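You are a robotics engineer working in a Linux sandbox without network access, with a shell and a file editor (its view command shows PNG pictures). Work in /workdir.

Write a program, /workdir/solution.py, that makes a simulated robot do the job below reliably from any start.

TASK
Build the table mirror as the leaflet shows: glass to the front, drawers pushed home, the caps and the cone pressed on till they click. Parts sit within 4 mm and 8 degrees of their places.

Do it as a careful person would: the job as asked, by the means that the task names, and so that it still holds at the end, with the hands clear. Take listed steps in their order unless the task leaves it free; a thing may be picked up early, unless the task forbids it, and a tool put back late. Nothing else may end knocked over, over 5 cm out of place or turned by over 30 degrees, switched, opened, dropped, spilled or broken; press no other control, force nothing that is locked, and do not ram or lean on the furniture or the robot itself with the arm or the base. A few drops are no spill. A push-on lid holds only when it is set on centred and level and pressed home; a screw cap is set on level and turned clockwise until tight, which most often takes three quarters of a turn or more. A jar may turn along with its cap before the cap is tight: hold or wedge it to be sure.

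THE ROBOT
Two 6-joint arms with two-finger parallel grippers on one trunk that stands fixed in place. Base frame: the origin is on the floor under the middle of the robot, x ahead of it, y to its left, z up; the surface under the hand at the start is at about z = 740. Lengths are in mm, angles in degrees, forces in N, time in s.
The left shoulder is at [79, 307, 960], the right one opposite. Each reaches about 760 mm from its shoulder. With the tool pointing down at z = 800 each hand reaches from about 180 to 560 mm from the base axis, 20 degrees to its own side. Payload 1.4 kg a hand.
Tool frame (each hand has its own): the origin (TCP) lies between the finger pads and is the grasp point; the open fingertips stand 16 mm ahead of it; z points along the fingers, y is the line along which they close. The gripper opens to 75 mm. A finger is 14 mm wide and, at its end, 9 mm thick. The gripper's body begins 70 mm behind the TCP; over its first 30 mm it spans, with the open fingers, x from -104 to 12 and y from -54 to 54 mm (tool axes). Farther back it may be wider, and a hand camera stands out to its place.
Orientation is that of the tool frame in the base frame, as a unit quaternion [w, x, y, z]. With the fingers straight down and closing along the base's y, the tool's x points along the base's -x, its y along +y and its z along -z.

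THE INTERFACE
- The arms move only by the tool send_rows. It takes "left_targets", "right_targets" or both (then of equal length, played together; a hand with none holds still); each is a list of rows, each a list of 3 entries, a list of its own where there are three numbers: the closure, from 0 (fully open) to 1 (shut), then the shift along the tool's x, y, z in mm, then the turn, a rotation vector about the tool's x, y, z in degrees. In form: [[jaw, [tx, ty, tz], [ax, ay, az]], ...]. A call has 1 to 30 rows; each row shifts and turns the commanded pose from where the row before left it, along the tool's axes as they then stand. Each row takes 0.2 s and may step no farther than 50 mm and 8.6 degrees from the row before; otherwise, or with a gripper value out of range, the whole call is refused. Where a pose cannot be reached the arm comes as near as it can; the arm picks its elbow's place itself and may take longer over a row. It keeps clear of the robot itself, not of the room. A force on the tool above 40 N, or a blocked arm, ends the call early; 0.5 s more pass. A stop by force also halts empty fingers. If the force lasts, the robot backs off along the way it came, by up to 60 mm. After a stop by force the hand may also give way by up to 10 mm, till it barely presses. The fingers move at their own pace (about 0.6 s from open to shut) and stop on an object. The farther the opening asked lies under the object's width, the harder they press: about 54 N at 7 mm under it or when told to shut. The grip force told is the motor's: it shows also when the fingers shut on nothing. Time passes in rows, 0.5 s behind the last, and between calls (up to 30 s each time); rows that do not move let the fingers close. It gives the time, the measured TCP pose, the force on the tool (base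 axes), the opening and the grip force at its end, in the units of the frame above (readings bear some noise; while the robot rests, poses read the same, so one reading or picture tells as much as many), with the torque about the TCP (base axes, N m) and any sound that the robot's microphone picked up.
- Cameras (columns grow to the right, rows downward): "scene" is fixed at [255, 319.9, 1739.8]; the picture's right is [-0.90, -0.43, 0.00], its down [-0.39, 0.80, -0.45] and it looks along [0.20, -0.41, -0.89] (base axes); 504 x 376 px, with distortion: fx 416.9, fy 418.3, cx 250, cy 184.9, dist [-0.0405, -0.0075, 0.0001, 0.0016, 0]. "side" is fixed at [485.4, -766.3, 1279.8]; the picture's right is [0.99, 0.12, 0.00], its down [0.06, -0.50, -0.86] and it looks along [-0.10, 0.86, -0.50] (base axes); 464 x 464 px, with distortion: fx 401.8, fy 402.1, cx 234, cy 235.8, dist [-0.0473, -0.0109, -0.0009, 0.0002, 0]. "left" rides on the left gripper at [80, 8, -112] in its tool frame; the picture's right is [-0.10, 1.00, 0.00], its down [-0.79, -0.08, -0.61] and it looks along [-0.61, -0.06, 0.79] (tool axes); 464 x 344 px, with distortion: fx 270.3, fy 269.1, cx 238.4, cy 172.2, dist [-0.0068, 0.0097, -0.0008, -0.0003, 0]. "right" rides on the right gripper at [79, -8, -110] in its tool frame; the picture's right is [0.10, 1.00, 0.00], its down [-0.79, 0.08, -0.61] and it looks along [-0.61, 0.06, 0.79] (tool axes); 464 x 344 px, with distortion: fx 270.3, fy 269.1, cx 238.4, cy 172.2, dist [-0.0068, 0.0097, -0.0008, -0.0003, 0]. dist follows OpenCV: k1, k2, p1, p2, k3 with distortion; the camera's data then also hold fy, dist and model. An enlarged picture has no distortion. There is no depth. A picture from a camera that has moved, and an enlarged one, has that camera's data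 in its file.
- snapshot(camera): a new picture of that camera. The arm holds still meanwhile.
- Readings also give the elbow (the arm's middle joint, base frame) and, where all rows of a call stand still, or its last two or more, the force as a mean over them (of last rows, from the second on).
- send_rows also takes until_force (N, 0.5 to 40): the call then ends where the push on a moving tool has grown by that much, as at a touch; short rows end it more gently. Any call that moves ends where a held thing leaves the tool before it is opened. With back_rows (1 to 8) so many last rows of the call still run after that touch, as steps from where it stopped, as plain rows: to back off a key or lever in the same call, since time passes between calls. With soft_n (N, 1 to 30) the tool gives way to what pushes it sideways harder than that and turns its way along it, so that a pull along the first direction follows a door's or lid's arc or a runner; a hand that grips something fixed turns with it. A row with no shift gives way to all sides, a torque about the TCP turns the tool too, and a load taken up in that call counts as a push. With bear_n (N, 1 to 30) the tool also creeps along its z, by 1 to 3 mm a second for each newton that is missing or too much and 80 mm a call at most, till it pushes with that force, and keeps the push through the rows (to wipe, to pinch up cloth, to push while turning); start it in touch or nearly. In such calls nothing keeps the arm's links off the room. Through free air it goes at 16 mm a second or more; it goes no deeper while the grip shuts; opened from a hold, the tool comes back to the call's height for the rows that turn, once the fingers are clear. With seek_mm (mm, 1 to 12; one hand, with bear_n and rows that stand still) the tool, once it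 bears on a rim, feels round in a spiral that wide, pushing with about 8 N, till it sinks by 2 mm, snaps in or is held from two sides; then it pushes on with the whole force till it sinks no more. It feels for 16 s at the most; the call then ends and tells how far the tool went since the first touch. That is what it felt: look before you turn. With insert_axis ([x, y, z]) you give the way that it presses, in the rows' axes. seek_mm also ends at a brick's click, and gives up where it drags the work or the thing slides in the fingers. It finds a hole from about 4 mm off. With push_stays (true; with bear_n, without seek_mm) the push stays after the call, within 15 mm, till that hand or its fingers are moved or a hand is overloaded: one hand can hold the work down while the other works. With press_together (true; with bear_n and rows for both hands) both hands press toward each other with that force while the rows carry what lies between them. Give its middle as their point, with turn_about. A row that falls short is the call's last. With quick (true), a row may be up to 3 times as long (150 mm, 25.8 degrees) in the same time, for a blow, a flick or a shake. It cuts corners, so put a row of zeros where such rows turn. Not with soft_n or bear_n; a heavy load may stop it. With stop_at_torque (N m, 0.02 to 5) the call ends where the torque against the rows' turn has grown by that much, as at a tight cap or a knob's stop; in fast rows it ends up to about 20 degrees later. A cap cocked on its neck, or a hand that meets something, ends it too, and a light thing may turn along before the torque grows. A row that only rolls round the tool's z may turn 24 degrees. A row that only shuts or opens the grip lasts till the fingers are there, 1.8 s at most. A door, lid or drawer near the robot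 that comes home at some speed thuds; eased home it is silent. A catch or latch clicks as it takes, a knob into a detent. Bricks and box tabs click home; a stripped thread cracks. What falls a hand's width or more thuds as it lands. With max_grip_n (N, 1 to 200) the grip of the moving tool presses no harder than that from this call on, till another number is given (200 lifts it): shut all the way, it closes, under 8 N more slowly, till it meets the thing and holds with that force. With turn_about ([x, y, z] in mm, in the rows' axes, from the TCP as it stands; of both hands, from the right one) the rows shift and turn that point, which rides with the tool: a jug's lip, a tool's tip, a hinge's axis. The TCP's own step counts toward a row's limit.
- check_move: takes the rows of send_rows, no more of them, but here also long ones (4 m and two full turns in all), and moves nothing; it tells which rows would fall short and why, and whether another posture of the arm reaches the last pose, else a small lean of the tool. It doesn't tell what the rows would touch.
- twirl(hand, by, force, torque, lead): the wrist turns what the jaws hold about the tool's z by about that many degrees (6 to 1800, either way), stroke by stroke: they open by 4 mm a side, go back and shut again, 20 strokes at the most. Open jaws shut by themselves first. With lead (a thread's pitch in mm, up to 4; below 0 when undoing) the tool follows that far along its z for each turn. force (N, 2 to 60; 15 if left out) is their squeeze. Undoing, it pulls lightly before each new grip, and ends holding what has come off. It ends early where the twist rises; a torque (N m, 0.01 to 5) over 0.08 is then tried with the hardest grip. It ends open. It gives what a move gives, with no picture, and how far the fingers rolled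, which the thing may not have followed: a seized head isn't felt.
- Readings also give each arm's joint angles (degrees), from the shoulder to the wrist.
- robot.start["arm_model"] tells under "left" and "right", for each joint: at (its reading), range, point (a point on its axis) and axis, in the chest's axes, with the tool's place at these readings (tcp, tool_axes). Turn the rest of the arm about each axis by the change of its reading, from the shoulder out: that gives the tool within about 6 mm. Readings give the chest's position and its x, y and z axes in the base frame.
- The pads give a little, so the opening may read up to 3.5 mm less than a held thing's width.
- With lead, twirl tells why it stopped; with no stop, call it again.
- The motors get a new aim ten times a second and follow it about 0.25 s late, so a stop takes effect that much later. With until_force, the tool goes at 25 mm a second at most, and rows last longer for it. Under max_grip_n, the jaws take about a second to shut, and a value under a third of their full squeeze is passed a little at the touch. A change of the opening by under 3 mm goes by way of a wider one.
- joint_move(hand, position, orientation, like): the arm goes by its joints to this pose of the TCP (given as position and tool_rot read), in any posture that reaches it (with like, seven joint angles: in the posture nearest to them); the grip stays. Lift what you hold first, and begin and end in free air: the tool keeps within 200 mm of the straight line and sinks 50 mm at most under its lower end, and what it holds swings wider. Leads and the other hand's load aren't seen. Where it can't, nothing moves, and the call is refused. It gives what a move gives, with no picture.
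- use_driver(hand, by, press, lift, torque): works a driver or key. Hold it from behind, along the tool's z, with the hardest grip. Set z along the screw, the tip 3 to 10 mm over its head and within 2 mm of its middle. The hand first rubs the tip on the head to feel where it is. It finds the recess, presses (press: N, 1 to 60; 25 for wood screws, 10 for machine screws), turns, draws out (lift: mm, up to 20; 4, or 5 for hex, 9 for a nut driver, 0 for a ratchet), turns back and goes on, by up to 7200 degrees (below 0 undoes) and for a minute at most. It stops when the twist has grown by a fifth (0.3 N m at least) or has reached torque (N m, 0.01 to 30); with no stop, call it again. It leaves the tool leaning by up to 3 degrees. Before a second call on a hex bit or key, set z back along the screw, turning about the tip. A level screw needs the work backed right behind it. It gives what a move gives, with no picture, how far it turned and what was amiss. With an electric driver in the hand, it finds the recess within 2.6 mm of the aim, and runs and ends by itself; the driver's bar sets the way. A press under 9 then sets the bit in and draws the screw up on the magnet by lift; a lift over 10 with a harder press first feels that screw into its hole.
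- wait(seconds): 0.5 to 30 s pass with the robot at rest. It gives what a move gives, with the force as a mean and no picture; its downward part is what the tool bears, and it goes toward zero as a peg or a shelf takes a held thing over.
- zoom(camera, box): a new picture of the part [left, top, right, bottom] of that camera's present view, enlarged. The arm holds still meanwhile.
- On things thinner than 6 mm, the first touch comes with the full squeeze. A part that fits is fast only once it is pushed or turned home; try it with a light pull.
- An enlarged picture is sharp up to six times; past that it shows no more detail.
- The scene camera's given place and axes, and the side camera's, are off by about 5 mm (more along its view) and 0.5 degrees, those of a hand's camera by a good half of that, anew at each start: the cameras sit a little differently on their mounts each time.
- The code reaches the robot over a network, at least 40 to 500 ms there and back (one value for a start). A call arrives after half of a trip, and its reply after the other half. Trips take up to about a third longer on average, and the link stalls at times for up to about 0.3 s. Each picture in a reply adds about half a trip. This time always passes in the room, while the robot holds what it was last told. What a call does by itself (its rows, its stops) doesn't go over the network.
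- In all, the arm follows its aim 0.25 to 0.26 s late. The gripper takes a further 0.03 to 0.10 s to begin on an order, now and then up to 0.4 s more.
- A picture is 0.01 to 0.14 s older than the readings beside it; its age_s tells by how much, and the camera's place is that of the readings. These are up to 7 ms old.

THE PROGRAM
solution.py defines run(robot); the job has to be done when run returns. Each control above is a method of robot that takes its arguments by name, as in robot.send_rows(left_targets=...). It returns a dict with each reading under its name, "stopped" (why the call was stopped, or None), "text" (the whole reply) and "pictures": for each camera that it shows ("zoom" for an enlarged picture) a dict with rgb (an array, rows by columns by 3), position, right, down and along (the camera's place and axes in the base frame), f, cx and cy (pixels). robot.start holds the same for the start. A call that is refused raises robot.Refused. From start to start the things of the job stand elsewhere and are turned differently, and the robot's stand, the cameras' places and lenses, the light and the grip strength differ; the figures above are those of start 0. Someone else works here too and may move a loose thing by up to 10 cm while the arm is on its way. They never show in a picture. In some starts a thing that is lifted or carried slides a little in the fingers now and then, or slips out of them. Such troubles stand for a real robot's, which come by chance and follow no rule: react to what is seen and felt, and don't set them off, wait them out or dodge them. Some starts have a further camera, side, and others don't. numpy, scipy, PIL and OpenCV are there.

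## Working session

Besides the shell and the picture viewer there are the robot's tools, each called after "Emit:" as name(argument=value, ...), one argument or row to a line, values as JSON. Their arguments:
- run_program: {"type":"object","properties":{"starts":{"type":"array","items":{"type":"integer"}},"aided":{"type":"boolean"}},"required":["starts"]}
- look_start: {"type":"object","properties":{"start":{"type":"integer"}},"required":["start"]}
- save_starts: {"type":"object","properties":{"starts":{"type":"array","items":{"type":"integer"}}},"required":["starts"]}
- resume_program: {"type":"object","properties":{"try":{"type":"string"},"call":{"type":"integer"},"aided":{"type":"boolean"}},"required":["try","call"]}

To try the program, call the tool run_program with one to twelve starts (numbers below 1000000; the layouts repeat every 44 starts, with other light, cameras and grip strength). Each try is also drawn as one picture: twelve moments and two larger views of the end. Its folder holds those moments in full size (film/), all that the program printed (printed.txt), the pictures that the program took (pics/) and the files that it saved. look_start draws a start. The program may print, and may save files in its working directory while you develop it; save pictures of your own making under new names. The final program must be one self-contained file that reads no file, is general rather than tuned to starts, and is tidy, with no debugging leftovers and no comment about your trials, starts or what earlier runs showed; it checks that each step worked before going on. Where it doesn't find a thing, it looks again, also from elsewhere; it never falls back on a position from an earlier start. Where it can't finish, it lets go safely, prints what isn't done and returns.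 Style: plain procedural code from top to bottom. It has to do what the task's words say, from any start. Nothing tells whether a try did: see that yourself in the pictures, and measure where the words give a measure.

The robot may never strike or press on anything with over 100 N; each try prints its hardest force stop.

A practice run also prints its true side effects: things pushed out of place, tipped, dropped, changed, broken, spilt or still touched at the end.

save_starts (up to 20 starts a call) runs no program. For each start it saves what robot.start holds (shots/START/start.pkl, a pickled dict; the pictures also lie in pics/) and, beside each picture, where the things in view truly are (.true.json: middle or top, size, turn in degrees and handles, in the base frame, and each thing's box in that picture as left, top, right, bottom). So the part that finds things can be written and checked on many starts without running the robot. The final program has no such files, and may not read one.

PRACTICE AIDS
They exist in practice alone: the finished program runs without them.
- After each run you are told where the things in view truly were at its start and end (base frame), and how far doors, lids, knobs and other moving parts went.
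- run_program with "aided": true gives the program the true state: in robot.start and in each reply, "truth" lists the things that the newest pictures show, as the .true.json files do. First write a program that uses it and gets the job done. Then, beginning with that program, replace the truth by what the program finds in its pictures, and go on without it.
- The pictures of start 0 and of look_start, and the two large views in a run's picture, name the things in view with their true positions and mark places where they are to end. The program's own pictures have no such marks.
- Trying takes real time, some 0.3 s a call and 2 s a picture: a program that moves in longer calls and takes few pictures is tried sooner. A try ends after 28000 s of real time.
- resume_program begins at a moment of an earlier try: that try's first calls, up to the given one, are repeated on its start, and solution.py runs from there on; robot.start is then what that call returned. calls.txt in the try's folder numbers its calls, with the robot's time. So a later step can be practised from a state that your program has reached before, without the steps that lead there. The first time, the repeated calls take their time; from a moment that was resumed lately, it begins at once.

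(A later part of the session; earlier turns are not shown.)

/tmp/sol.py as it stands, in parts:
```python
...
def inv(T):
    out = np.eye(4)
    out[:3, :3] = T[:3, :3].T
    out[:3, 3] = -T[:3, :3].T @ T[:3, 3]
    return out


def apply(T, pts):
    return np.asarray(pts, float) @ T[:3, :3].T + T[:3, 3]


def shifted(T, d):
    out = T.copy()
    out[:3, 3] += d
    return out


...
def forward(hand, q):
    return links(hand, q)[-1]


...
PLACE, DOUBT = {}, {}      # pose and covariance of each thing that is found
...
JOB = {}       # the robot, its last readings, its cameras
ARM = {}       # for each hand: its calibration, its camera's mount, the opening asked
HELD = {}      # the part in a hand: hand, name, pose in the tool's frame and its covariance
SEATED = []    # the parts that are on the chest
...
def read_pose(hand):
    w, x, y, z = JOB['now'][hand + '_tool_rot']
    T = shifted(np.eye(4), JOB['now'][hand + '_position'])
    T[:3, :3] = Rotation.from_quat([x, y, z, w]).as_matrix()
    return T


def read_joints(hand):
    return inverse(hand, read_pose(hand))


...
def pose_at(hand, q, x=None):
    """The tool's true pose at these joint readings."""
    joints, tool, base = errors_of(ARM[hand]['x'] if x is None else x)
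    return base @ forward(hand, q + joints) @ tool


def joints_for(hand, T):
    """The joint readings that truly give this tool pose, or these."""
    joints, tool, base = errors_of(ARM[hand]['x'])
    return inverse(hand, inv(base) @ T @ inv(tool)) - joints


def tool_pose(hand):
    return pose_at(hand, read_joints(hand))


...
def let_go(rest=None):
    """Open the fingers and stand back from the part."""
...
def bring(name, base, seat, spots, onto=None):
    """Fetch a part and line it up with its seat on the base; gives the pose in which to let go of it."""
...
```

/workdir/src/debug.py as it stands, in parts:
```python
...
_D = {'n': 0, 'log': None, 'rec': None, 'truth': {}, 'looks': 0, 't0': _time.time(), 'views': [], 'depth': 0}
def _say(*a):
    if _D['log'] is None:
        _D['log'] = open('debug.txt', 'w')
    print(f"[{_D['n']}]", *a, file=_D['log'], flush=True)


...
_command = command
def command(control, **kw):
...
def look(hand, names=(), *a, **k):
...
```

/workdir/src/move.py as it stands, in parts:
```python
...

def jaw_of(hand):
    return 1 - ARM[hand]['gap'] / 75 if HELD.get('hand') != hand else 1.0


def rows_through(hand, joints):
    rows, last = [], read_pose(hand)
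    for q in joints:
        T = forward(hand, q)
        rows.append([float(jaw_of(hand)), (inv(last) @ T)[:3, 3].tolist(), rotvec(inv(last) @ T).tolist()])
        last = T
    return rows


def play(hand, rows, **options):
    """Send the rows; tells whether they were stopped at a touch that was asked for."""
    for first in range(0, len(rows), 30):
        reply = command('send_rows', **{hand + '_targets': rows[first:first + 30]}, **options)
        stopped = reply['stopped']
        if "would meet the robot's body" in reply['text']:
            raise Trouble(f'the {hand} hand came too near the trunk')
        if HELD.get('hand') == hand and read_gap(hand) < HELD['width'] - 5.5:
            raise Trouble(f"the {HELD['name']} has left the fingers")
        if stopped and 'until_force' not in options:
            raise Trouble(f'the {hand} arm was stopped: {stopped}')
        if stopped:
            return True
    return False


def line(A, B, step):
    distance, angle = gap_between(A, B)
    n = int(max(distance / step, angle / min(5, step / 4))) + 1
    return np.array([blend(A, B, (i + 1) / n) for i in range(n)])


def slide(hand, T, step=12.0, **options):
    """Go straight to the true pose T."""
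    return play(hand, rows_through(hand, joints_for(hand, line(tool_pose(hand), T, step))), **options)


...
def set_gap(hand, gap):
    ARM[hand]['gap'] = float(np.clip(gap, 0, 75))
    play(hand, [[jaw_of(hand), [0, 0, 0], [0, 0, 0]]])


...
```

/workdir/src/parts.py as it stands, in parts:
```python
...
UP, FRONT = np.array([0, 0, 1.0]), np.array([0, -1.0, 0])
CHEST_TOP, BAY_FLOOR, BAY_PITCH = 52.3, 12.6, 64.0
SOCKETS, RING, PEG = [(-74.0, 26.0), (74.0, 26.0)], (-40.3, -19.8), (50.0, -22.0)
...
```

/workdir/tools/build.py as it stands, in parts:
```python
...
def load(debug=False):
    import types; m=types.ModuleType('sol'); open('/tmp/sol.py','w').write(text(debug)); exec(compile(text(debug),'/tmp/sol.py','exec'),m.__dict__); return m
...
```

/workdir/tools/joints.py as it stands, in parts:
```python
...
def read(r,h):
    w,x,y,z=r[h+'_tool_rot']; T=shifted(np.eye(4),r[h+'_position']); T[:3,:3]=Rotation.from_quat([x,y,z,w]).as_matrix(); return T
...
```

```bash
cd /workdir && cat src/job.py src/debug.py; cat tools/log.sh tools/build.py tools/replay.py
```

```text
from plan import *


# ---------------------------------------------------------------- taking and putting down

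def survey():
    """Park the arms and find everything with the fixed cameras."""
    for hand in SIDE:
        park(hand)
    names = [name for name in ['chest', *DRAWERS, 'stand'] + PARTS[1:4] + PARTS[7:] if name != HELD.get('name')]
    for camera in ('scene', 'side'):
        view = overview(camera) if camera == 'scene' or camera in JOB['robot'].start['pictures'] else None
        if view is not None:
            take_stock(view, names)
            note_elbow_room()
        names = [name for name in names if name not in PLACE]
        if not names:
            return
    raise Trouble('not found: ' + ', '.join(names))


def calibrate(hand):
    """Learn where the hand and its camera truly are from looks at the board."""
    s, cov, good = SIDE[hand], None, 0
    for x, y, heading, gap in ((190, -20, 15, 75), (70, -40, 55, 52), (170, -60, -20, 75), (120, 0, 35, 75), (220, -70, 0, 75)):
        spot = apply(PLACE['board'], (-s * x, y, 20))
        T = next((T for T in (viewpoint(hand, spot, d, [-s * heading], (6, 16, 26)) for d in (310, 340, 280)) if T is not None), None)
        if T is None:
            continue
        ARM[hand]['gap'] = gap
        travel(hand, T)
        if good < 2:
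            cov = tune_mount(hand, cov)
        good += look(hand) is not None
        if good == 3:
            ARM[hand]['tuned'] = True
            return
    raise Trouble(f'the {hand} camera cannot make out the board')


def ready(hand):
    for other in SIDE:
        if other != hand:
            park(other)
    if not ARM[hand].get('tuned'):
        calibrate(hand)


def take(name, plan):
    hand, way = plan['hand'], plan['way']

    def stops():
        part = PLACE[name] @ plan['turn']
        return stops_of(part, way, lift_of(name, part))

    ARM[hand]['gap'] = opening(name, way)
    for _ in range(4):
        travel(hand, stops()[2])
        if not look(hand, [name], apply(stops()[0], box((-25, 25), (-35, 35), (-15, 15)))):
            raise Trouble(f'the {name} is not where it was')
        if np.less(gap_between(tool_pose(hand), stops()[2]), (9, 5)).all():
            break
    move_to(hand, stops()[2], within=1.5)
    ARM[hand]['way out'] = tool_pose(hand)
    if slide(hand, stops()[0] @ pose((0, 0, -6)), 8, until_force=18):
        raise Trouble(f'the hand met something on its way to the {name}')
    if not look(hand, [name], ()):
        raise Trouble(f'the {name} is not between the fingers')
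    held, lifted, _ = stops()
    move_to(hand, held, 5, 0.8)
    play(hand, [[1.0, [0, 0, 0], [0, 0, 0]]], max_grip_n=40)
    if abs(read_gap(hand) - way['width'] + 1.5) > 4:
        raise Trouble(f'the fingers did not close on the {name}')
    off = inv(tool_pose(hand)) @ held
    off = pose(off[:3, 3] * (1, 0, 1), rotvec(off) * (0, 1, 0))
    HELD.update(hand=hand, name=name, T=off @ inv(way['G']), width=way['width'], way=way, cov=spread(1, 0.7, 1, 0.6, 1.5, 0.6),
                origin=PLACE.pop(name) @ plan['turn'])
    ARM[hand]['way out'] = lifted
    slide(hand, lifted, 7)


def line_up(goal, shift, watch, spots, within=0.7):
    """Hold the part clear of its goal by the shift, and correct by sight till it is true.

    goal gives the part's pose from what is known at the time; spots are the points of the part to watch.
    """
    hand = HELD['hand']
    travel(hand, shifted(goal(), shift + 6 * unit(shift)) @ inv(HELD['T']))
    for _ in range(5):
        near = np.vstack([apply(goal(), spots), apply(tool_pose(hand) @ HELD['T'], spots)])
        if look(hand, watch, near) != watch:
            raise Trouble(f"the place for the {HELD['name']} is not where it was")
        if not HELD['seen']:
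            raise Trouble(f"the {HELD['name']} is not seen in the fingers")
        off = apply(tool_pose(hand) @ HELD['T'], spots) - apply(goal(), spots)
        off = np.linalg.norm(np.cross(off, unit(shift)), axis=1).max()
        move_to(hand, shifted(goal(), shift) @ inv(HELD['T']), 6, 0.5)
        if off < 2.5 * within:
            break
    ARM[hand]['way out'] = tool_pose(hand)


def let_go(rest=None):
    """Open the fingers and stand back from the part."""
    hand, name, way = HELD['hand'], HELD['name'], HELD['way']
    PLACE[name] = tool_pose(hand) @ HELD['T'] if rest is None else rest
    DOUBT[name] = leeway(name, 2, 2) + spread(0, 0, 1, 1, 1, 0)
    HELD.clear()
    ARM[hand]['way out'] = tool_pose(hand) @ way['back']
    set_gap(hand, way['width'] + 10)
    slide(hand, ARM[hand]['way out'], 9)


def put_down(goal):
    hand, name = HELD['hand'], HELD['name']
    line_up(lambda: goal, 14 * UP, [], shape_of(name)['corners'], 2)
    slide(hand, shifted(goal, -1.5 * UP) @ inv(HELD['T']), 4, until_force=14)
    let_go(goal)
    if not look(hand, [name]):
        raise Trouble(f'the {name} does not stand where it was put')


def fetch(name, goals, costs, shift, onto=(), avoid=None):
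    """Take a part so that it can be brought to one of the goals, putting it by on the way if need be."""
    for _ in range(6):
        plan = plan_carry(name, goals, costs, shift, onto)
        direct = plan is not None
        plan = plan or plan_detour(name, goals, costs, shift, onto, avoid)
        if plan is None:
            break
        tuned = ARM[plan['hand']].get('tuned')
        ready(plan['hand'])
        if tuned:
            take(name, plan)
            if direct:
                return plan['goal']
            put_down(plan['goal'])
    raise Trouble(f'the {name} cannot be brought to its place')


# ---------------------------------------------------------------- the leaflet's steps

def lane_of(chest):
    return apply(chest, LANE)


def set_chest():
    """Stand the chest where the work on it is easy, with the dish out of the way."""
    poses = board_poses(12, range(-60, 61, 10))
    costs = chest_costs(poses)
    stays = tilt_of(PLACE['chest']) < 1.5 and chest_costs(PLACE['chest'][None])[0] < costs.min() + 4
    best = PLACE['chest'] if stays else poses[costs.argmin()]
    if 'dish' not in SEATED and np.linalg.norm(lane_of(best) - PLACE['dish'][:3, 3], axis=1).min() < 30:
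        spare, spare_costs = spare_poses('dish', lane_of(best))
        goals = (spare[:, None] @ twins('dish')).reshape(-1, 4, 4)
        put_down(fetch('dish', goals, np.repeat(spare_costs, len(twins('dish'))), 20 * UP))
    if not stays:
        near = (np.abs((poses - best)[:, :3] / (0.2, 0.2, 0.2, 25)).max(axis=(1, 2)) < 1) & (costs < costs.min() + 3)
        put_down(fetch('chest', poses[near], costs[near], 20 * UP))


def bring(name, base, seat, spots, onto=None):
    """Fetch a part and line it up with its seat on the base; gives the pose in which to let go of it."""
    entry, shift = entry_of(name, seat)
    goals = PLACE[base] @ entry @ twins(name)
    goal = fetch(name, goals, np.zeros(len(goals)), PLACE['chest'][:3, :3] @ shift, onto or [base], lane_of(PLACE['chest']))
    entry = entry @ twins(name)[np.abs(goals - goal).sum(axis=(1, 2)).argmin()]
    hand, way = HELD['hand'], HELD['way']
    if name in DRAWERS and way['pitch'] < 20:
        line_up(lambda: PLACE[base] @ entry, (goal @ way['G'])[:3, :3] @ way['back'][:3, 3], [base], spots, 3)
        start = shifted(PLACE[base] @ entry, PLACE[base][:3, :3] @ shift) @ inv(HELD['T'])
        travel(hand, start)
        move_to(hand, start, 6, 0.5)
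        ARM[hand]['way out'] = start
    else:
        line_up(lambda: PLACE[base] @ entry, PLACE['chest'][:3, :3] @ shift, [base], spots)
    return PLACE[base] @ entry


def plan_push(name):
    """The best hand, and its pose in the drawer's frame, for pushing on the drawer's knob with shut fingers."""
    home, options = PLACE['chest'] @ seats_of(name)[0], []
    for aside, pitch in ((0, 30), (0, 40), (0, 8), (-45, 25), (45, 25), (-90, 20), (90, 20), (-90, 0), (90, 0)):
        G = tool_down((0, -40, 17), 90 + aside, pitch) @ pose((0, 0, -9))
        for _ in range(4):
            G = shifted(G, (0, min(distance_between(finger, (shape_of(name), np.eye(4))) for finger in gripper_at(G, 0)[:2]), 0))
        stops = [home @ shifted(G, (0, y, z)) for y, z in ((3, 0), (-DRAWER_OUT - 14, 0), (-DRAWER_OUT - 14, 25))]
        for hand in SIDE:
            room = min(min(room_round(hand_at(hand, T, 0)[2:]), trunk_room(hand, T), arm_room(hand, T),
                           room_round(hand_at(hand, T, 0)[:2], ['chest', name])) for T in stops)
            change = np.abs(joints_for(hand, stops[1]) - read_joints(hand)).max()
            options.append((reach_cost(hand, stops) + room_cost(room) + change / 50 + (pitch == 8), hand, G))
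    cost, hand, G = min(options, key=lambda option: option[0])
    if np.isinf(cost):
        raise Trouble(f'the {name} cannot be reached to push it home')
    return hand, G


def fit_drawer(name):
    home = seats_of(name)[0]
    goal = bring(name, 'chest', home, box((-29, 29), (DRAWER_LENGTH,), (0, 31)))
    hand = HELD['hand']
    slide(hand, goal @ inv(HELD['T']), 5, until_force=14)
    let_go()
    look(hand, [name, 'chest'])
    hand, G = plan_push(name)
    ready(hand)
    ARM[hand]['gap'] = 0

    def pusher(y):
        return PLACE['chest'] @ home @ shifted(G, (0, y, 0))

    travel(hand, pusher(-DRAWER_OUT - 14))
    look(hand, [name, 'chest'])
    move_to(hand, pusher(-DRAWER_OUT - 6))
    slide(hand, pusher(-8), 5, until_force=14)
    move_to(hand, pusher(-6), 2)
    look(hand, [name, 'chest'], ())
    for y in (-2, 2, 6, 10):
        slide(hand, pusher(y), 2)
        look(hand, [name, 'chest'], ())
    slide(hand, pusher(-35))
    look(hand, [name, 'chest'])
    SEATED.append(name)


def fit_on_top(name, base, seat, spots, press, onto=None):
    goal = bring(name, base, seat, spots, onto)
    hand = HELD['hand']
    slide(hand, shifted(goal, -1 * UP) @ inv(HELD['T']), 2.5, until_force=12)
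    look(hand, [base], apply(goal, spots))
    if press:
        for _ in range(6):
            slide(hand, shifted(tool_pose(hand), -2 * UP), 2)
            if 'click' in JOB['now']['text']:
                break
        look(hand, [base], apply(goal, spots))
    let_go()
    look(hand, [name, base])
    SEATED.append(name)


def foot(radius):
    return circle(radius, 0, n=8)


def ease_of(drawer):
    entry, shift = entry_of(drawer, seats_of(drawer)[0])
    plan = plan_carry(drawer, (PLACE['chest'] @ entry)[None], 0, PLACE['chest'][:3, :3] @ shift, ['chest'])
    return plan['cost'] if plan else 1000 + np.linalg.norm(lane_of(PLACE['chest']) - middle_of(*thing(drawer)), axis=1).min()


def waiting(kind):
    return [name for name in PARTS if kind_of(name) == kind and name not in SEATED]


def vacant(kind):
    """The first seat for this kind of part that is still empty."""
    taken = [apply(inv(PLACE['chest']), PLACE[name][:3, 3])[0] for name in SEATED if kind_of(name) == kind]
    return next(seat for seat in SEATS[kind] if all(abs(x - seat[0, 3]) > 30 for x in taken))


def nearest(names, seat):
    return min(names, key=lambda name: np.linalg.norm((PLACE[name] - PLACE['chest'] @ seat)[:2, 3]))


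def next_step():
    """Do the first step of the leaflet that is still open; tells whether there was one."""
    posts = ['post 1', 'post 2']
    if not JOB.get('chest set'):
        set_chest()
        JOB['chest set'] = True
    elif waiting('drawer'):
        fit_drawer(min(waiting('drawer'), key=ease_of))
    elif waiting('cone'):
        fit_on_top('cone', 'chest', vacant('cone'), foot(12), True)
    elif waiting('dish'):
        fit_on_top('dish', 'chest', vacant('dish'), foot(22), False)
    elif waiting('post'):
        fit_on_top(nearest(waiting('post'), vacant('post')), 'chest', vacant('post'), square((0, 0), 7, (0, 22)), False)
    elif waiting('mirror'):
        fit_on_top('mirror', 'chest', vacant('mirror'), box((-80, 80), (0,), (-TAB_HALF,)), False, posts)
    elif waiting('cap'):
        post = nearest(posts, vacant('cap'))
        fit_on_top(nearest(waiting('cap'), vacant('cap')), post, pose((0, 0, POST_HEIGHT - CAP_DEPTH)), foot(13), True,
                   [post, 'mirror'])
    else:
        return False
    return True


def recover():
    """Get the hands out of the way and take a new look at everything."""
    for hand in SIDE:
        if HELD.get('hand') == hand and read_gap(hand) < HELD['width'] - 5.5:
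            HELD.clear()
        way_out = ARM[hand].get('way out')
        if way_out is not None:
            set_gap(hand, ARM[hand]['gap'])
            slide(hand, way_out, 6)
        if np.abs(read_joints(hand) - PARKED).max() > 4 and tool_pose(hand)[2, 3] < 930:
            slide(hand, raised(hand, tool_pose(hand), 50), 10)
    survey()


def run(robot):
    cv2.setNumThreads(1)
    begin(robot)
    troubles = 0
    sure = False
    while troubles < 4:
        try:
            if not sure:
                recover()
                sure = True
            if not next_step():
                break
        except Trouble as trouble:
            print('Trouble:', trouble)
            troubles, sure = troubles + 1, False
            if HELD and read_gap(HELD['hand']) > HELD['width'] - 5.5:
                return
    for hand in SIDE:
        park(hand)
# ================================================================ development only
import pickle as _pk, time as _time, os as _os, traceback as _tb, zlib as _zl
np.set_printoptions(precision=1, suppress=True, linewidth=220)
_D = {'n': 0, 'log': None, 'rec': None, 'truth': {}, 'looks': 0, 't0': _time.time(), 'views': [], 'depth': 0}


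def _say(*a):
    if _D['log'] is None:
        _D['log'] = open('debug.txt', 'w')
    print(f"[{_D['n']}]", *a, file=_D['log'], flush=True)


def _truth_of(name):
    key = {'chest': 'chest', 'mirror': 'round', 'drawer': name.split()[0] + ' mini', 'post': 'mirror post', 'cap': 'post cap',
           'dish': 'dish', 'cone': 'cone', 'stand': 'stand', 'board': 'board'}[kind_of(name)]
    return [t for t in _D.get('last', []) if key in t['name']]


def _rel(name, T):
    """estimate and truth in the chest's frame"""
    if 'chest' not in PLACE and HELD.get('name') != 'chest':
        return ''
    C = PLACE.get('chest', T)
    mid = lambda n, X: apply(X, (0, 0, 37) if n == 'chest' else shape_of(n)['middle'])
    est = mid(name, T)
    if name == 'chest':
        tr = _truth_of(name)
        return f"est {est} y{yaw_of(T):.1f} t{tilt_of(T):.1f}" + (f" true {tr[0]['centre']} y{tr[0]['yaw']} t{tr[0]['tilt']}" if tr else '')
    out = f"inchest {apply(inv(C), T[:3, 3])} r{rotvec(inv(C) @ T)}"
    tc, tr = _truth_of('chest'), _truth_of(name)
    if tc and tr:
        off = np.array(tc[0]['centre']) - mid('chest', C)
        t = min(tr, key=lambda t: np.linalg.norm(t['centre'] - off - est))
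        out += f" err {(est + off - t['centre']) @ C[:3, :3]} ttilt {t.get('tilt')}"
    return out


_command = command
def command(control, **kw):
    _D['n'] += 1
    r = _command(control, **kw)
    if _D['rec'] is None:
        _D['rec'] = open('replies.pkl', 'wb') if not _os.environ.get('REPLAY') else False
        if _D['rec']:
            _pk.dump(JOB['robot'].start, _D['rec'])
    if _D['rec']:
        slim = dict(r, pictures={c: dict(p, rgb=cv2.imencode('.png', p['rgb'])[1]) for c, p in r.get('pictures', {}).items()})
        _pk.dump((control, kw, slim), _D['rec']); _D['rec'].flush()
    if r.get('truth'):
        _D['last'] = r['truth']
    if control in ('send_rows', 'wait'):
        h = 'left' if 'left_targets' in kw else 'right'
        rows = kw.get(h + '_targets', [])
        opts = {k: v for k, v in kw.items() if 'targets' not in k}
        extra = {k: v for k, v in r.items() if not k.startswith(('left', 'right', 'chest')) and k not in ('text', 'clock', 'pictures', 'truth') and v}
        net = np.sum([row[1] for row in rows], axis=0) @ read_pose(h)[:3, :3].T if rows else 0
        _say(f"  {h[0]} {len(rows)} d{net} {opts or ''} p{np.array(r[h + '_position'])} F{np.array(r[h + '_force'])} gap {r[h + '_finger_gap']} {extra or ''}")
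    return r


_take_view = take_view
def take_view(camera, box=None):
    v = _take_view(camera, box)
    _D['views'].append(v)
    return v


def _overlay(view, things, others, text=''):
    im = view['rgb'][..., ::-1].copy()
    if things:
        pts, _, _, owner = outline(view, things, others, 5)
        for p in project(view, pts)[0]:
            cv2.circle(im, (int(p[0] * 16), int(p[1] * 16)), 8, (0, 255, 255), -1, cv2.LINE_AA, 4)
    cv2.putText(im, text, (3, 14), 0, 0.45, (255, 255, 255), 1)
    return im


_match_room = match_room
def match_room(*a):
    _D['fit'] = _match_room(*a)
    return _D['fit']


_locate = locate
def locate(*a, **k):
    r = _locate(*a, **k)
    _D.setdefault('loc', []).append(f"{r['score']:.2f}({r['share']:.2f},{r['colour']:.2f},{r['amount']:.0f})")
    return r


_look = look
def look(hand, names=(), *a, **k):
    _D['views'], _D['loc'], _D['fit'] = [], [], None
    before, was, held = tool_pose(hand), dict(PLACE), HELD.get('T')
    t = _time.time()
    found = _look(hand, names, *a, **k)
    T, fit = tool_pose(hand), _D['fit']
    _say(f"LOOK {hand} {list(names)} -> {found} fix {as_vector(T @ inv(before), T[:3, 3])}"
         + (f" match {fit['matched']:.0f}/{fit['amount'].sum():.0f}" if fit else ''), *_D['loc'], f"{_time.time() - t:.1f}s")
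    for n in found or []:
        _say(f"   {n} moved {as_vector(PLACE[n] @ inv(was[n]), middle_of(*thing(n)))} {_rel(n, PLACE[n])}")
    if HELD.get('hand') == hand:
        _say(f"   held {HELD['name']} slid {as_vector(HELD['T'] @ inv(held), np.zeros(3))} {_rel(HELD['name'], T @ HELD['T'])}")
    ims = []
    for v in _D['views']:
        v['cam'] = T @ ARM[hand]['mount']
        ims.append(_overlay(v, [thing(n) for n in PLACE] + load_of(hand, T), [p + (1.0,) for p in gripper_at(T, read_gap(hand))],
                            f"{_D['n']} {list(names)}"))
    _os.makedirs('dbg', exist_ok=True)
    cv2.imwrite(f"dbg/{_D['n']:04d}.jpg", np.hstack([im[:344] if len(im) >= 344 else np.pad(im, ((0, 344 - len(im)), (0, 0), (0, 0))) for im in ims]), [1, 90])
    return found


_take_stock = take_stock
def take_stock(view, names):
    _D['loc'] = []
    r = _take_stock(view, names)
    _say('STOCK missing', [n for n in names if n not in PLACE], '; '.join(f"{n} {_rel(n, PLACE[n])}" for n in PLACE if n in ('chest', *SEATED)))
    _os.makedirs('dbg', exist_ok=True)
    cv2.imwrite(f"dbg/{_D['n']:04d}s.jpg", _overlay(view, [thing(n) for n in PLACE], []), [1, 90])
    return r


def _traced(name):
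    inner = globals()[name]
    def outer(*a, **k):
        _say(name.upper(), *[x for x in a if isinstance(x, str)],
             *[f"{x['hand']} pitch {x['way']['pitch']} w {x['way']['width']} cost {x['cost']:.1f}"
               for x in a if isinstance(x, dict) and 'way' in x], f"t={_time.time() - _D['t0']:.0f}")
        try:
            return inner(*a, **k)
        except Trouble as e:
            if not getattr(e, 'said', False):
                _say('TROUBLE', e); e.said = True
            raise
    globals()[name] = outer


for _n in ('survey', 'calibrate', 'take', 'line_up', 'let_go', 'put_down', 'set_chest', 'fit_drawer', 'fit_on_top', 'fetch', 'recover', 'inspect'):
    if _n in globals():
        _traced(_n)

_run = run
def run(robot):
    try:
        _run(robot)
    except Exception:
        _say(_tb.format_exc())
        print('CRASH', _tb.format_exc().splitlines()[-1])
    _say(f"END t={_time.time() - _D['t0']:.0f} cpu={_time.process_time():.0f}")
#!/bin/sh
# log.sh RUNDIR FROMPATTERN [N] : the debug log from a pattern on, without one-row trims
sed -n "/$2/,\$p" runs/$1/debug.txt | grep -v "^\[[0-9]*\]   . 1 d[^{]*gap [0-9.]* $" | sed 's/  */ /g; s/\[ /[/g' | cut -c1-${4:-200} | head -${3:-60}
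"""build.py [debug] : join src/*.py into solution.py"""
import re,sys
ORDER=['geo','kin','shape','parts','see','find','cell','move','plan','job']
def text(debug=False):
    body=[]
    for n in ORDER:
        s=open(f'/workdir/src/{n}.py').read()
        s=re.sub(r'^(from \w[\w.]* import .*|import \w+.*)\n','',s,flags=re.M)
        body.append(s.strip('\n'))
    s=open('/workdir/src/head.txt').read()+'\n\n'+'\n\n\n'.join(body)+'\n'
    if debug: s+='\n\n'+open('/workdir/src/debug.py').read()
    return s
def load(debug=False):
    import types; m=types.ModuleType('sol'); open('/tmp/sol.py','w').write(text(debug)); exec(compile(text(debug),'/tmp/sol.py','exec'),m.__dict__); return m
if __name__=='__main__':
    open('/workdir/solution.py','w').write(text('debug' in sys.argv))
"""replay.py RUN_DIR : run the present sources on the recorded replies (output in /tmp/replay); import and use replay(dir, stop=N) to halt at call N"""
import sys,os,pickle,cv2; sys.path.insert(0,'/workdir/tools')
import build
class Halt(BaseException): pass
class Fake:
    class Refused(Exception): pass
    def __init__(s,d,stop): s.f=open(d+'/replies.pkl','rb'); s.start=pickle.load(s.f); s.n=0; s.stop=stop
    def __getattr__(s,name):
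        def f(**kw):
            if s.n>=s.stop: raise Halt('stop')
            try: c,k,r=pickle.load(s.f)
            except EOFError: raise Halt('end of record')
            s.n+=1
            if c!=name or set(k)!=set(kw): raise Halt(f'diverged at {s.n}: {c} {list(k)} vs {name} {list(kw)}')
            for p in r['pictures'].values(): p['rgb']=cv2.imdecode(p['rgb'],1)
            return r
        return f
def replay(d,stop=10**9,old=False,patch=None):
    d=os.path.abspath(d); os.environ['REPLAY']='1'; os.makedirs('/tmp/replay',exist_ok=True)
    if old:
        import types; m=types.ModuleType('sol'); exec(compile(open(d+'/solution.py').read(),d+'/solution.py','exec'),m.__dict__)
    else: m=build.load(True)
    os.chdir('/tmp/replay'); r=Fake(d,stop)
    if patch: patch(m)
    try: m.run(r)
    except Halt as e: print(e)
    return m,r
if __name__=='__main__': replay(sys.argv[1])
```

```bash
cd /workdir && ls runs | tail -20; ls runs/012_start5; sed -n '/FIT_DRAWER/,$p' runs/012_start5/debug.txt | sed 's/  */ /g; s/\[ /[/g' | cut -c1-220 | head -70
```

```text
006_start1
006_start10
006_start12
006_start16
006_start2
006_start3
006_start4
006_start5
006_start7
006_start8
007_start0
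007_start5
008_start0
008_start5
009_start0
009_start5
010_start0
011_start4
012_start0
012_start5
calls.txt
dbg
debug.txt
film
film.png
pics
printed.txt
replies.pkl
solution.py
[40] FIT_DRAWER green drawer t=85
[40] FETCH green drawer t=85
[40] TAKE green drawer left pitch 0 w 58 cost 2.3 t=86
[41] l 19 d[-129.6 -42.7 41.8] p[288.1 282.3 843.6] F[-0.6 0. 0.1] gap 75.2 
[43] LOOK left ['green drawer'] -> ['green drawer'] fix [1.8 -0.8 -0.4 -0.3 -0.3 0.2] match 939/1200 0.59(0.78,0.66,178) 2.7s
[43] green drawer moved [0.2 -0.9 0.6 -0.1 -0.4 0.2] inchest [-244.7 -156.8 -2.2] r[0.2 -0.7 0.2] err [-1.5 -0.4 1. ] ttilt 0
[44] l 1 d[-3.8 -0.1 1. ] p[284.3 283.6 845. ] F[-1.9 0.1 -0.3] gap 75.2 
[45] l 9 d[0.3 -1.3 -70.5] {'until_force': 18} p[284.5 281.8 774.3] F[-0.5 -0.2 -0.7] gap 75.2 
[46] LOOK left ['green drawer'] -> ['green drawer'] fix [0.2 0.7 0. 0.2 0. 0. ] match 409/505 0.53(0.77,0.55,189) 1.6s
[46] green drawer moved [-0.5 0.3 -0.1 0. -0. -0. ] inchest [-245. -157.2 -2.3] r[0.2 -0.7 0.1] err [-1.8 -0.8 0.9] ttilt 0
[47] l 2 d[-0.8 0.2 -5.9] p[283.8 282.9 769.2] F[0. -0.1 -0.3] gap 75.2 
[48] l 1 d[-0.1 -0.9 -0.8] p[283.3 282.3 768.7] F[0.4 -0.6 0. ] gap 75.2 
[49] l 1 d[0. 0. 0.] {'max_grip_n': 40} p[283.6 281.7 768.1] F[-0.6 0.5 -0.4] gap 57.3 
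[50] l 3 d[0.2 0.3 20.3] p[282.3 282.2 787.4] F[1.3 -0.4 -1.5] gap 57.3 
[50] LINE_UP t=99
[51] l 14 d[66.7 -189. 79.7] p[349.1 91.8 867.8] F[-1.2 0.9 -0.3] gap 57.3 
[53] LOOK left ['chest'] -> ['chest'] fix [-0.5 -0.2 -1. 0.1 0. -0.1] match 438/602 0.65(0.72,0.87,166) 0.44(0.83,0.34,363) 0.45(0.83,0.34,366) 3.6s
[53] chest moved [-1. -0.3 0.2 -0.4 -0.1 0.2] est [426.2 36.3 784.9] y-91.4 t0.3 true [430.0, 37.0, 785.0] y-91.0 t0
[53] held green drawer slid [-0.6 -0.1 0.1 0. 0.5 0.1] inchest [-64.3 -83.5 98.8] r[-0.1 0.1 -0.5] err [-1.6 -0.6 1. ] ttilt 1
[54] l 2 d[-2.5 -0.8 -8.1] p[348. 90.8 859. ] F[0.4 0.6 -0.4] gap 57.3 
[55] l 1 d[-1.3 0.3 0.7] p[345.6 91.8 858.9] F[1.3 -0.9 -0.7] gap 57.3 
[56] l 1 d[1.1 -0.7 0.8] p[346.3 90.3 859.4] F[1.8 -0.6 -1.2] gap 57.3 
[57] l 1 d[0.4 0.8 0.3] p[346.8 91.2 860. ] F[-0.1 -0.2 -0.7] gap 57.3 
[58] l 8 d[-63.2 0.4 -76. ] p[284.1 91.5 784.4] F[0.4 -0.3 -0.4] gap 57.3 
[59] l 1 d[-0.7 -0. -0.7] p[284. 91.5 784.4] F[0. -0.6 -0.2] gap 57.3 
[60] l 1 d[-0.6 -0. -0.7] p[283. 92.3 783.3] F[-1.1 0.8 -0.7] gap 57.3 
[61] l 1 d[0.4 -0.8 0.4] p[282.1 91. 782.8] F[0.9 -0.3 -0.9] gap 57.3 
[62] l 1 d[1.3 0.5 0.9] p[283.4 91.2 783.7] F[-1.4 0.2 -0.3] gap 57.3 
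[63] l 13 d[63.3 0.4 -2.1] {'until_force': 14} p[338.8 94.3 785.7] F[-2.5 1.6 -0.1] gap 57.3 
[63] LET_GO t=121
[64] l 1 d[0. 0. 0.] p[338.9 94.6 785.6] F[-2.2 1.2 0.6] gap 68.3 
[65] l 9 d[-0.3 -0.2 76.1] p[346.2 90.9 859.3] F[0.2 0.3 -1.2] gap 68.4 
[67] LOOK left ['green drawer', 'chest'] -> ['chest'] fix [-0.6 0.1 -0.1 0.1 0.1 -0. ] match 887/1423 0.29(0.38,0.66,134) 0.54(0.64,0.76,275) 3.0s
[67] chest moved [8.1 -0.7 0.4 -0.3 -0.1 -3.1] est [434.3 36. 785.2] y-94.5 t0.3 true [439.0, 36.0, 785.0] y-94.0 t0
[68] l 11 d[-5.4 10.6 -70.4] p[322.6 104.2 801.2] F[-5.9 7. 29.1] gap 0.0 
[70] LOOK left ['green drawer', 'chest'] -> ['chest'] fix [2.4 1. 2.4 -0. -0.4 0.2] match 658/1117 0.17(0.25,0.50,100) 0.56(0.62,0.88,167) 3.7s
[70] chest moved [-2.2 -0.1 0.5 0.1 -0.7 -0.4] est [432.2 35.9 785.8] y-94.9 t1.0 true [438.0, 36.0, 787.0] y-94.0 t2
[71] l 2 d[-1.3 -5.4 -11. ] p[325. 104.2 803.1] F[-5.9 3.2 22.5] gap 0.0 {'stopped': 'stopped in row 2 (left hand): the force on the tool passed its limit at 50 N (the readings are from after the stop); the commanded pos
[71] TROUBLE the left arm was stopped: stopped in row 2 (left hand): the force on the tool passed its limit at 50 N (the readings are from after the stop); the commanded pose is now the measured one
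[71] RECOVER t=136
[72] l 6 d[0.7 -0.2 50.1] p[322.8 105.6 846.9] F[-0.5 0.4 -2.1] gap 0.0 {'stops so far': '1, the hardest at 50 N'}
[72] SURVEY t=137
[73] l 27 d[-208.8 118.4 203.7] p[155.4 363.2 999.3] F[-0.1 0.3 0.3] gap 0.0 {'stops so far': '1, the hardest at 50 N'}
[78] STOCK missing [] chest est [437.4 35.1 785.8] y-94.7 t1.0 true [440.0, 35.0, 785.0] y-94.0 t0
[78] FIT_DRAWER green drawer t=145
[78] FETCH green drawer t=145
[78] TAKE green drawer left pitch 6 w 58 cost 1.4 t=146
[79] l 15 d[73.5 -310.8 -137. ] p[326.9 92.1 856.8] F[-1.8 1.3 -0.9] gap 74.9 {'stops so far': '1, the hardest at 50 N'}
[81] LOOK left ['green drawer'] -> [] fix [-1.1 -0.7 -1. -0. 0.3 0.2] match 643/1191 0.30(0.46,0.51,138) 3.1s
[81] TROUBLE the green drawer is not where it was
[81] RECOVER t=151
[82] l 6 d[0.1 0.1 50.1] p[327.4 91.4 906. ] F[-0.2 -0.4 -1.3] gap 74.9 {'stops so far': '1, the hardest at 50 N'}
[82] SURVEY t=152
[83] l 14 d[-248.4 190.7 107.7] p[154.4 366.1 998.9] F[1.3 0. 0.2] gap 74.9 {'stops so far': '1, the hardest at 50 N'}
[88] STOCK missing [] chest est [437.4 35.1 785.8] y-94.7 t0.9 true [440.0, 35.0, 785.0] y-94.0 t0
[88] FIT_DRAWER green drawer t=159
[88] FETCH green drawer t=159
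[88] TAKE green drawer left pitch 6 w 58 cost 1.4 t=160
[89] l 15 d[72.8 -314.1 -134.9] p[330.7 90.3 857.8] F[-0.9 0.4 0.8] gap 74.9 {'stops so far': '1, the hardest at 50 N'}
[91] LOOK left ['green drawer'] -> [] fix [-0. 0.3 0.2 0.1 0.2 0. ] match 756/1188 0.31(0.40,0.67,134) 2.9s
[91] TROUBLE the green drawer is not where it was
[91] RECOVER t=165
[92] l 6 d[0.1 0.1 50. ] p[329.2 90.1 907.6] F[0.8 -0.2 -1.3] gap 74.9 {'stops so far': '1, the hardest at 50 N'}
[92] SURVEY t=166
[93] l 14 d[-249.6 191.1 108.5] p[154. 365. 997.3] F[-0.4 -0.7 -1.7] gap 74.9 {'stops so far': '1, the hardest at 50 N'}
[98] STOCK missing [] chest est [437.4 35.1 785.9] y-94.7 t0.8 true [440.0, 35.0, 785.0] y-94.0 t0
[98] FIT_DRAWER green drawer t=173
[98] FETCH green drawer t=173
[98] TAKE green drawer left pitch 6 w 58 cost 1.4 t=173
[99] l 15 d[75.6 -313.7 -131.8] p[331.1 91.3 861.3] F[-1.5 1.2 0.7] gap 74.9 {'stops so far': '1, the hardest at 50 N'}
```

```bash
cd /workdir && python3 - <<'E'
import re
p='src/move.py'; s=open(p).read()
s=s.replace('''def rows_through(hand, joints):
    rows, last = [], read_pose(hand)
''','''def rows_through(hand, joints):
    rows, last = [], forward(hand, aim_of(hand))
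''')
s=s.replace('''def jaw_of(hand):''','''def aim_of(hand):
    """The joint readings that the arm would have if it touched nothing."""
    return read_joints(hand) if ARM[hand].get('aim') is None else ARM[hand]['aim']


def jaw_of(hand):''')
s=s.replace('''    for first in range(0, len(rows), 30):
        reply''','''    ARM[hand]['aim'] = None
    for first in range(0, len(rows), 30):
        reply''')
s=s.replace('''    return play(hand, rows_through(hand, joints_for(hand, line(tool_pose(hand), T, step))), **options)
''','''    return play(hand, rows_through(hand, joints_for(hand, line(pose_at(hand, aim_of(hand)), T, step))), **options)


def push(hand, T, step=3.0):
    """Aim at T though something may be in the way; gives how far the soft arm stays behind."""
    slide(hand, T, step)
    ARM[hand]['aim'] = joints_for(hand, T)
    return T[:3, 3] - tool_pose(hand)[:3, 3]
''')
s=s.replace('''    ARM[hand]['gap'] = float(np.clip(gap, 0, 75))
    play(hand, [[jaw_of(hand), [0, 0, 0], [0, 0, 0]]])
''','''    ARM[hand]['gap'], aim = float(np.clip(gap, 0, 75)), ARM[hand].get('aim')
    play(hand, [[jaw_of(hand), [0, 0, 0], [0, 0, 0]]])
    ARM[hand]['aim'] = aim
''')
open(p,'w').write(s)
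p='src/debug.py'; s=open(p).read()
s=s.replace('''    _D['n'] += 1
    r = _command(control, **kw)
''','''    if not _os.environ.get('REPLAY'):
        with open('states.pkl', 'ab') as f:
            _pk.dump((_D['n'], {k: v for k, v in JOB.items() if k not in ('robot', 'now')}, ARM, HELD, SEATED, PLACE, DOUBT), f)
    _D['n'] += 1
    r = _command(control, **kw)
''')
s=s.replace('''        _run(robot)
''','''        if _os.path.exists('/workdir/hook.py'):
            exec(open('/workdir/hook.py').read(), globals())
        _run(robot)
''')
s=s.replace('''_run = run
''','''def restore(robot, run_dir, n):
    """state of an earlier try after its call n"""
    with open(f'/workdir/runs/{run_dir}/states.pkl', 'rb') as f:
        while True:
            st = _pk.load(f)
            if st[0] == n:
                break
    for store, saved in zip((JOB, ARM, HELD, SEATED, PLACE, DOUBT), st[1:]):
        store.clear()
        store.extend(saved) if isinstance(store, list) else store.update(saved)
    JOB.update(robot=robot, now=robot.start)
    _D['n'] = n
    cv2.setNumThreads(1)
    if 'left_position' not in robot.start:
        command('wait', seconds=0.5)


_run = run
''')
open(p,'w').write(s)
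p='src/parts.py'; s=open(p).read()
s=s.replace("CHEST_TOP, BAY_FLOOR, BAY_PITCH = 52.3, 12.6, 64.0","CHEST_TOP, BAY_FLOOR, BAY_PITCH = 52.3, 12.2, 64.0")
open(p,'w').write(s)
E
cat > hook.py <<'E'
_waiting = waiting
def waiting(kind):
    return [] if kind == 'drawer' else _waiting(kind)

def fit_on_top(name, base, seat, spots, press, onto=None):
    _say('FIT_ON_TOP', name)
    goal = bring(name, base, seat, spots, onto)
    hand = HELD['hand']
    T = goal @ inv(HELD['T'])
    _say('lag', push(hand, shifted(T, -1 * UP), 2.5))
    look(hand, [base], apply(goal, spots))
    if press:
        for k in range(1, 9):
            lag = push(hand, shifted(T, -(1 + 3 * k) * UP), 2)
            _say('press', k, 'lag', lag, 'inchest', apply(inv(PLACE['chest']), (tool_pose(hand) @ HELD['T'])[:3, 3]))
            if 'click' in JOB['now']['text'] or JOB['now'][hand + '_force'][2] > 28:
                _say(JOB['now']['text'][:100], JOB['now']['text'][-300:])
                break
        look(hand, [base], apply(goal, spots))
    slide(hand, tool_pose(hand), 3)
    let_go()
    look(hand, [name, base])
    SEATED.append(name)
E
python3 tools/build.py debug; head -5 runs/012_start0/calls.txt; tail -3 runs/012_start0/calls.txt
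```

```text
1 1.2 s wait
2 1.5 s snapshot
3 1.9 s snapshot
4 7.4 s send_rows
5 12.8 s send_rows
148 261.2 s send_rows
149 261.5 s snapshot
150 262.5 s zoom
```

Emit:
run_program(
  starts=[0,5],
  aided=true,
)

```text
start 0: the program ran to its end; ended at 551 s after 311 calls; force stops 0; side effects: none; picture: runs/013_start0/film.png
truly, at the start (base frame, mm): cream drawer chest middle [517.0, -57.0, 785.0], turned -89.0 degrees; green mini drawer middle [396.0, 186.0, 765.0], turned -89.0 degrees; pink mini drawer middle [543.0, 189.0, 765.0], turned -89.0 degrees; purple mini drawer middle [397.0, 96.0, 765.0], turned -89.0 degrees; gold mirror post middle [485.0, -232.0, 805.0], turned -89.0 degrees; gold mirror post middle [486.0, -312.0, 805.0], turned -89.0 degrees; round pink mirror middle [576.0, -271.0, 812.0], turned -89.0 degrees; blue earring dish middle [373.0, -65.0, 756.0], turned 11.0 degrees; white post cap middle [369.0, -204.0, 759.0], turned -6.0 degrees; white post cap middle [386.0, -269.0, 759.0], turned -89.0 degrees; yellow ring cone middle [387.0, -329.0, 773.0], turned -89.0 degrees; wooden parts stand middle [531.0, -272.0, 781.0], turned -89.0 degrees; white washing basket middle [575.0, 390.0, 785.0], turned 180.0 degrees; lilac t-shirt middle [598.0, 398.0, 788.0]; green felt board middle [472.0, -68.0, 744.0], turned -89.0 degrees; folded lilac t-shirt middle [519.0, -584.0, 769.0], turned -89.0 degrees
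truly, at the end (base frame, mm): cream drawer chest middle [450.0, -98.0, 785.0], turned -129.0 degrees; green mini drawer middle [396.0, 186.0, 765.0], turned -89.0 degrees; pink mini drawer middle [543.0, 189.0, 765.0], turned -89.0 degrees; purple mini drawer middle [397.0, 96.0, 765.0], turned -89.0 degrees; gold mirror post middle [517.0, -57.0, 853.0], turned -129.0 degrees; gold mirror post middle [423.0, -172.0, 853.0], turned 51.0 degrees; round pink mirror middle [470.0, -115.0, 885.0], turned -129.0 degrees; blue earring dish middle [463.0, -56.0, 811.0], turned -57.0 degrees; white post cap middle [369.0, -204.0, 759.0], turned -6.0 degrees; white post cap middle [386.0, -269.0, 759.0], turned -89.0 degrees; yellow ring cone middle [401.0, -123.0, 826.0], turned 129.0 degrees
Trouble: the cap 2 is not between the fingers
Trouble: the cap 2 is not between the fingers
Trouble: the cap 2 is not between the fingers
Trouble: the cap 2 is not between the fingers

start 5: the program ran to its end; ended at 435 s after 280 calls; force stops 0; side effects: post cap is still touched; picture: runs/013_start5/film.png
truly, at the start (base frame, mm): cream drawer chest middle [430.0, 37.0, 785.0], turned -91.0 degrees; green mini drawer middle [318.0, 284.0, 765.0], turned -91.0 degrees; pink mini drawer middle [465.0, 281.0, 765.0], turned -91.0 degrees; purple mini drawer middle [316.0, 194.0, 765.0], turned -91.0 degrees; gold mirror post middle [392.0, -138.0, 805.0], turned -91.0 degrees; gold mirror post middle [390.0, -218.0, 805.0], turned -91.0 degrees; round pink mirror middle [481.0, -179.0, 812.0], turned -91.0 degrees; blue earring dish middle [311.0, 86.0, 756.0], turned 53.0 degrees; white post cap middle [292.0, -111.0, 759.0], turned -91.0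 degrees; white post cap middle [291.0, -171.0, 759.0], turned -91.0 degrees; yellow ring cone middle [273.0, -230.0, 773.0], turned 17.0 degrees; green felt board middle [385.0, 28.0, 744.0], turned -91.0 degrees; wooden parts stand middle [436.0, -179.0, 781.0], turned -91.0 degrees; table mirror leaflet middle [665.0, -53.0, 873.0], turned -92.0 degrees; folded lilac t-shirt middle [419.0, -484.0, 769.0], turned -89.0 degrees; folded lilac t-shirt middle [436.0, -479.0, 749.0], turned -91.0 degrees
truly, at the end (base frame, mm): cream drawer chest middle [429.0, 35.0, 785.0], turned -91.0 degrees; green mini drawer middle [318.0, 284.0, 765.0], turned -91.0 degrees; pink mini drawer middle [465.0, 281.0, 765.0], turned -91.0 degrees; purple mini drawer middle [316.0, 194.0, 765.0], turned -91.0 degrees; gold mirror post middle [457.0, 109.0, 853.0], turned -91.0 degrees; gold mirror post middle [454.0, -40.0, 853.0], turned -91.0 degrees; round pink mirror middle [455.0, 25.0, 885.0], turned -91.0 degrees; blue earring dish middle [411.0, 75.0, 808.0], turned 172.0 degrees; white post cap middle [584.0, 177.0, 753.0], turned -109.0 degrees; white post cap middle [454.0, -40.0, 922.0], turned -31.0 degrees; yellow ring cone middle [407.0, -15.0, 825.0], turned -59.0 degrees; green felt board middle [385.0, 27.0, 744.0], turned -91.0 degrees; wooden parts stand middle [436.0, -179.0, 781.0], turned -91.0 degrees; table mirror leaflet middle [665.0, -53.0, 873.0], turned -92.0 degrees; folded lilac t-shirt middle [419.0, -484.0, 769.0], turned -89.0 degrees; folded lilac t-shirt middle [436.0, -479.0, 749.0], turned -91.0 degrees
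Trouble: the cap 1 is not seen in the fingers
```

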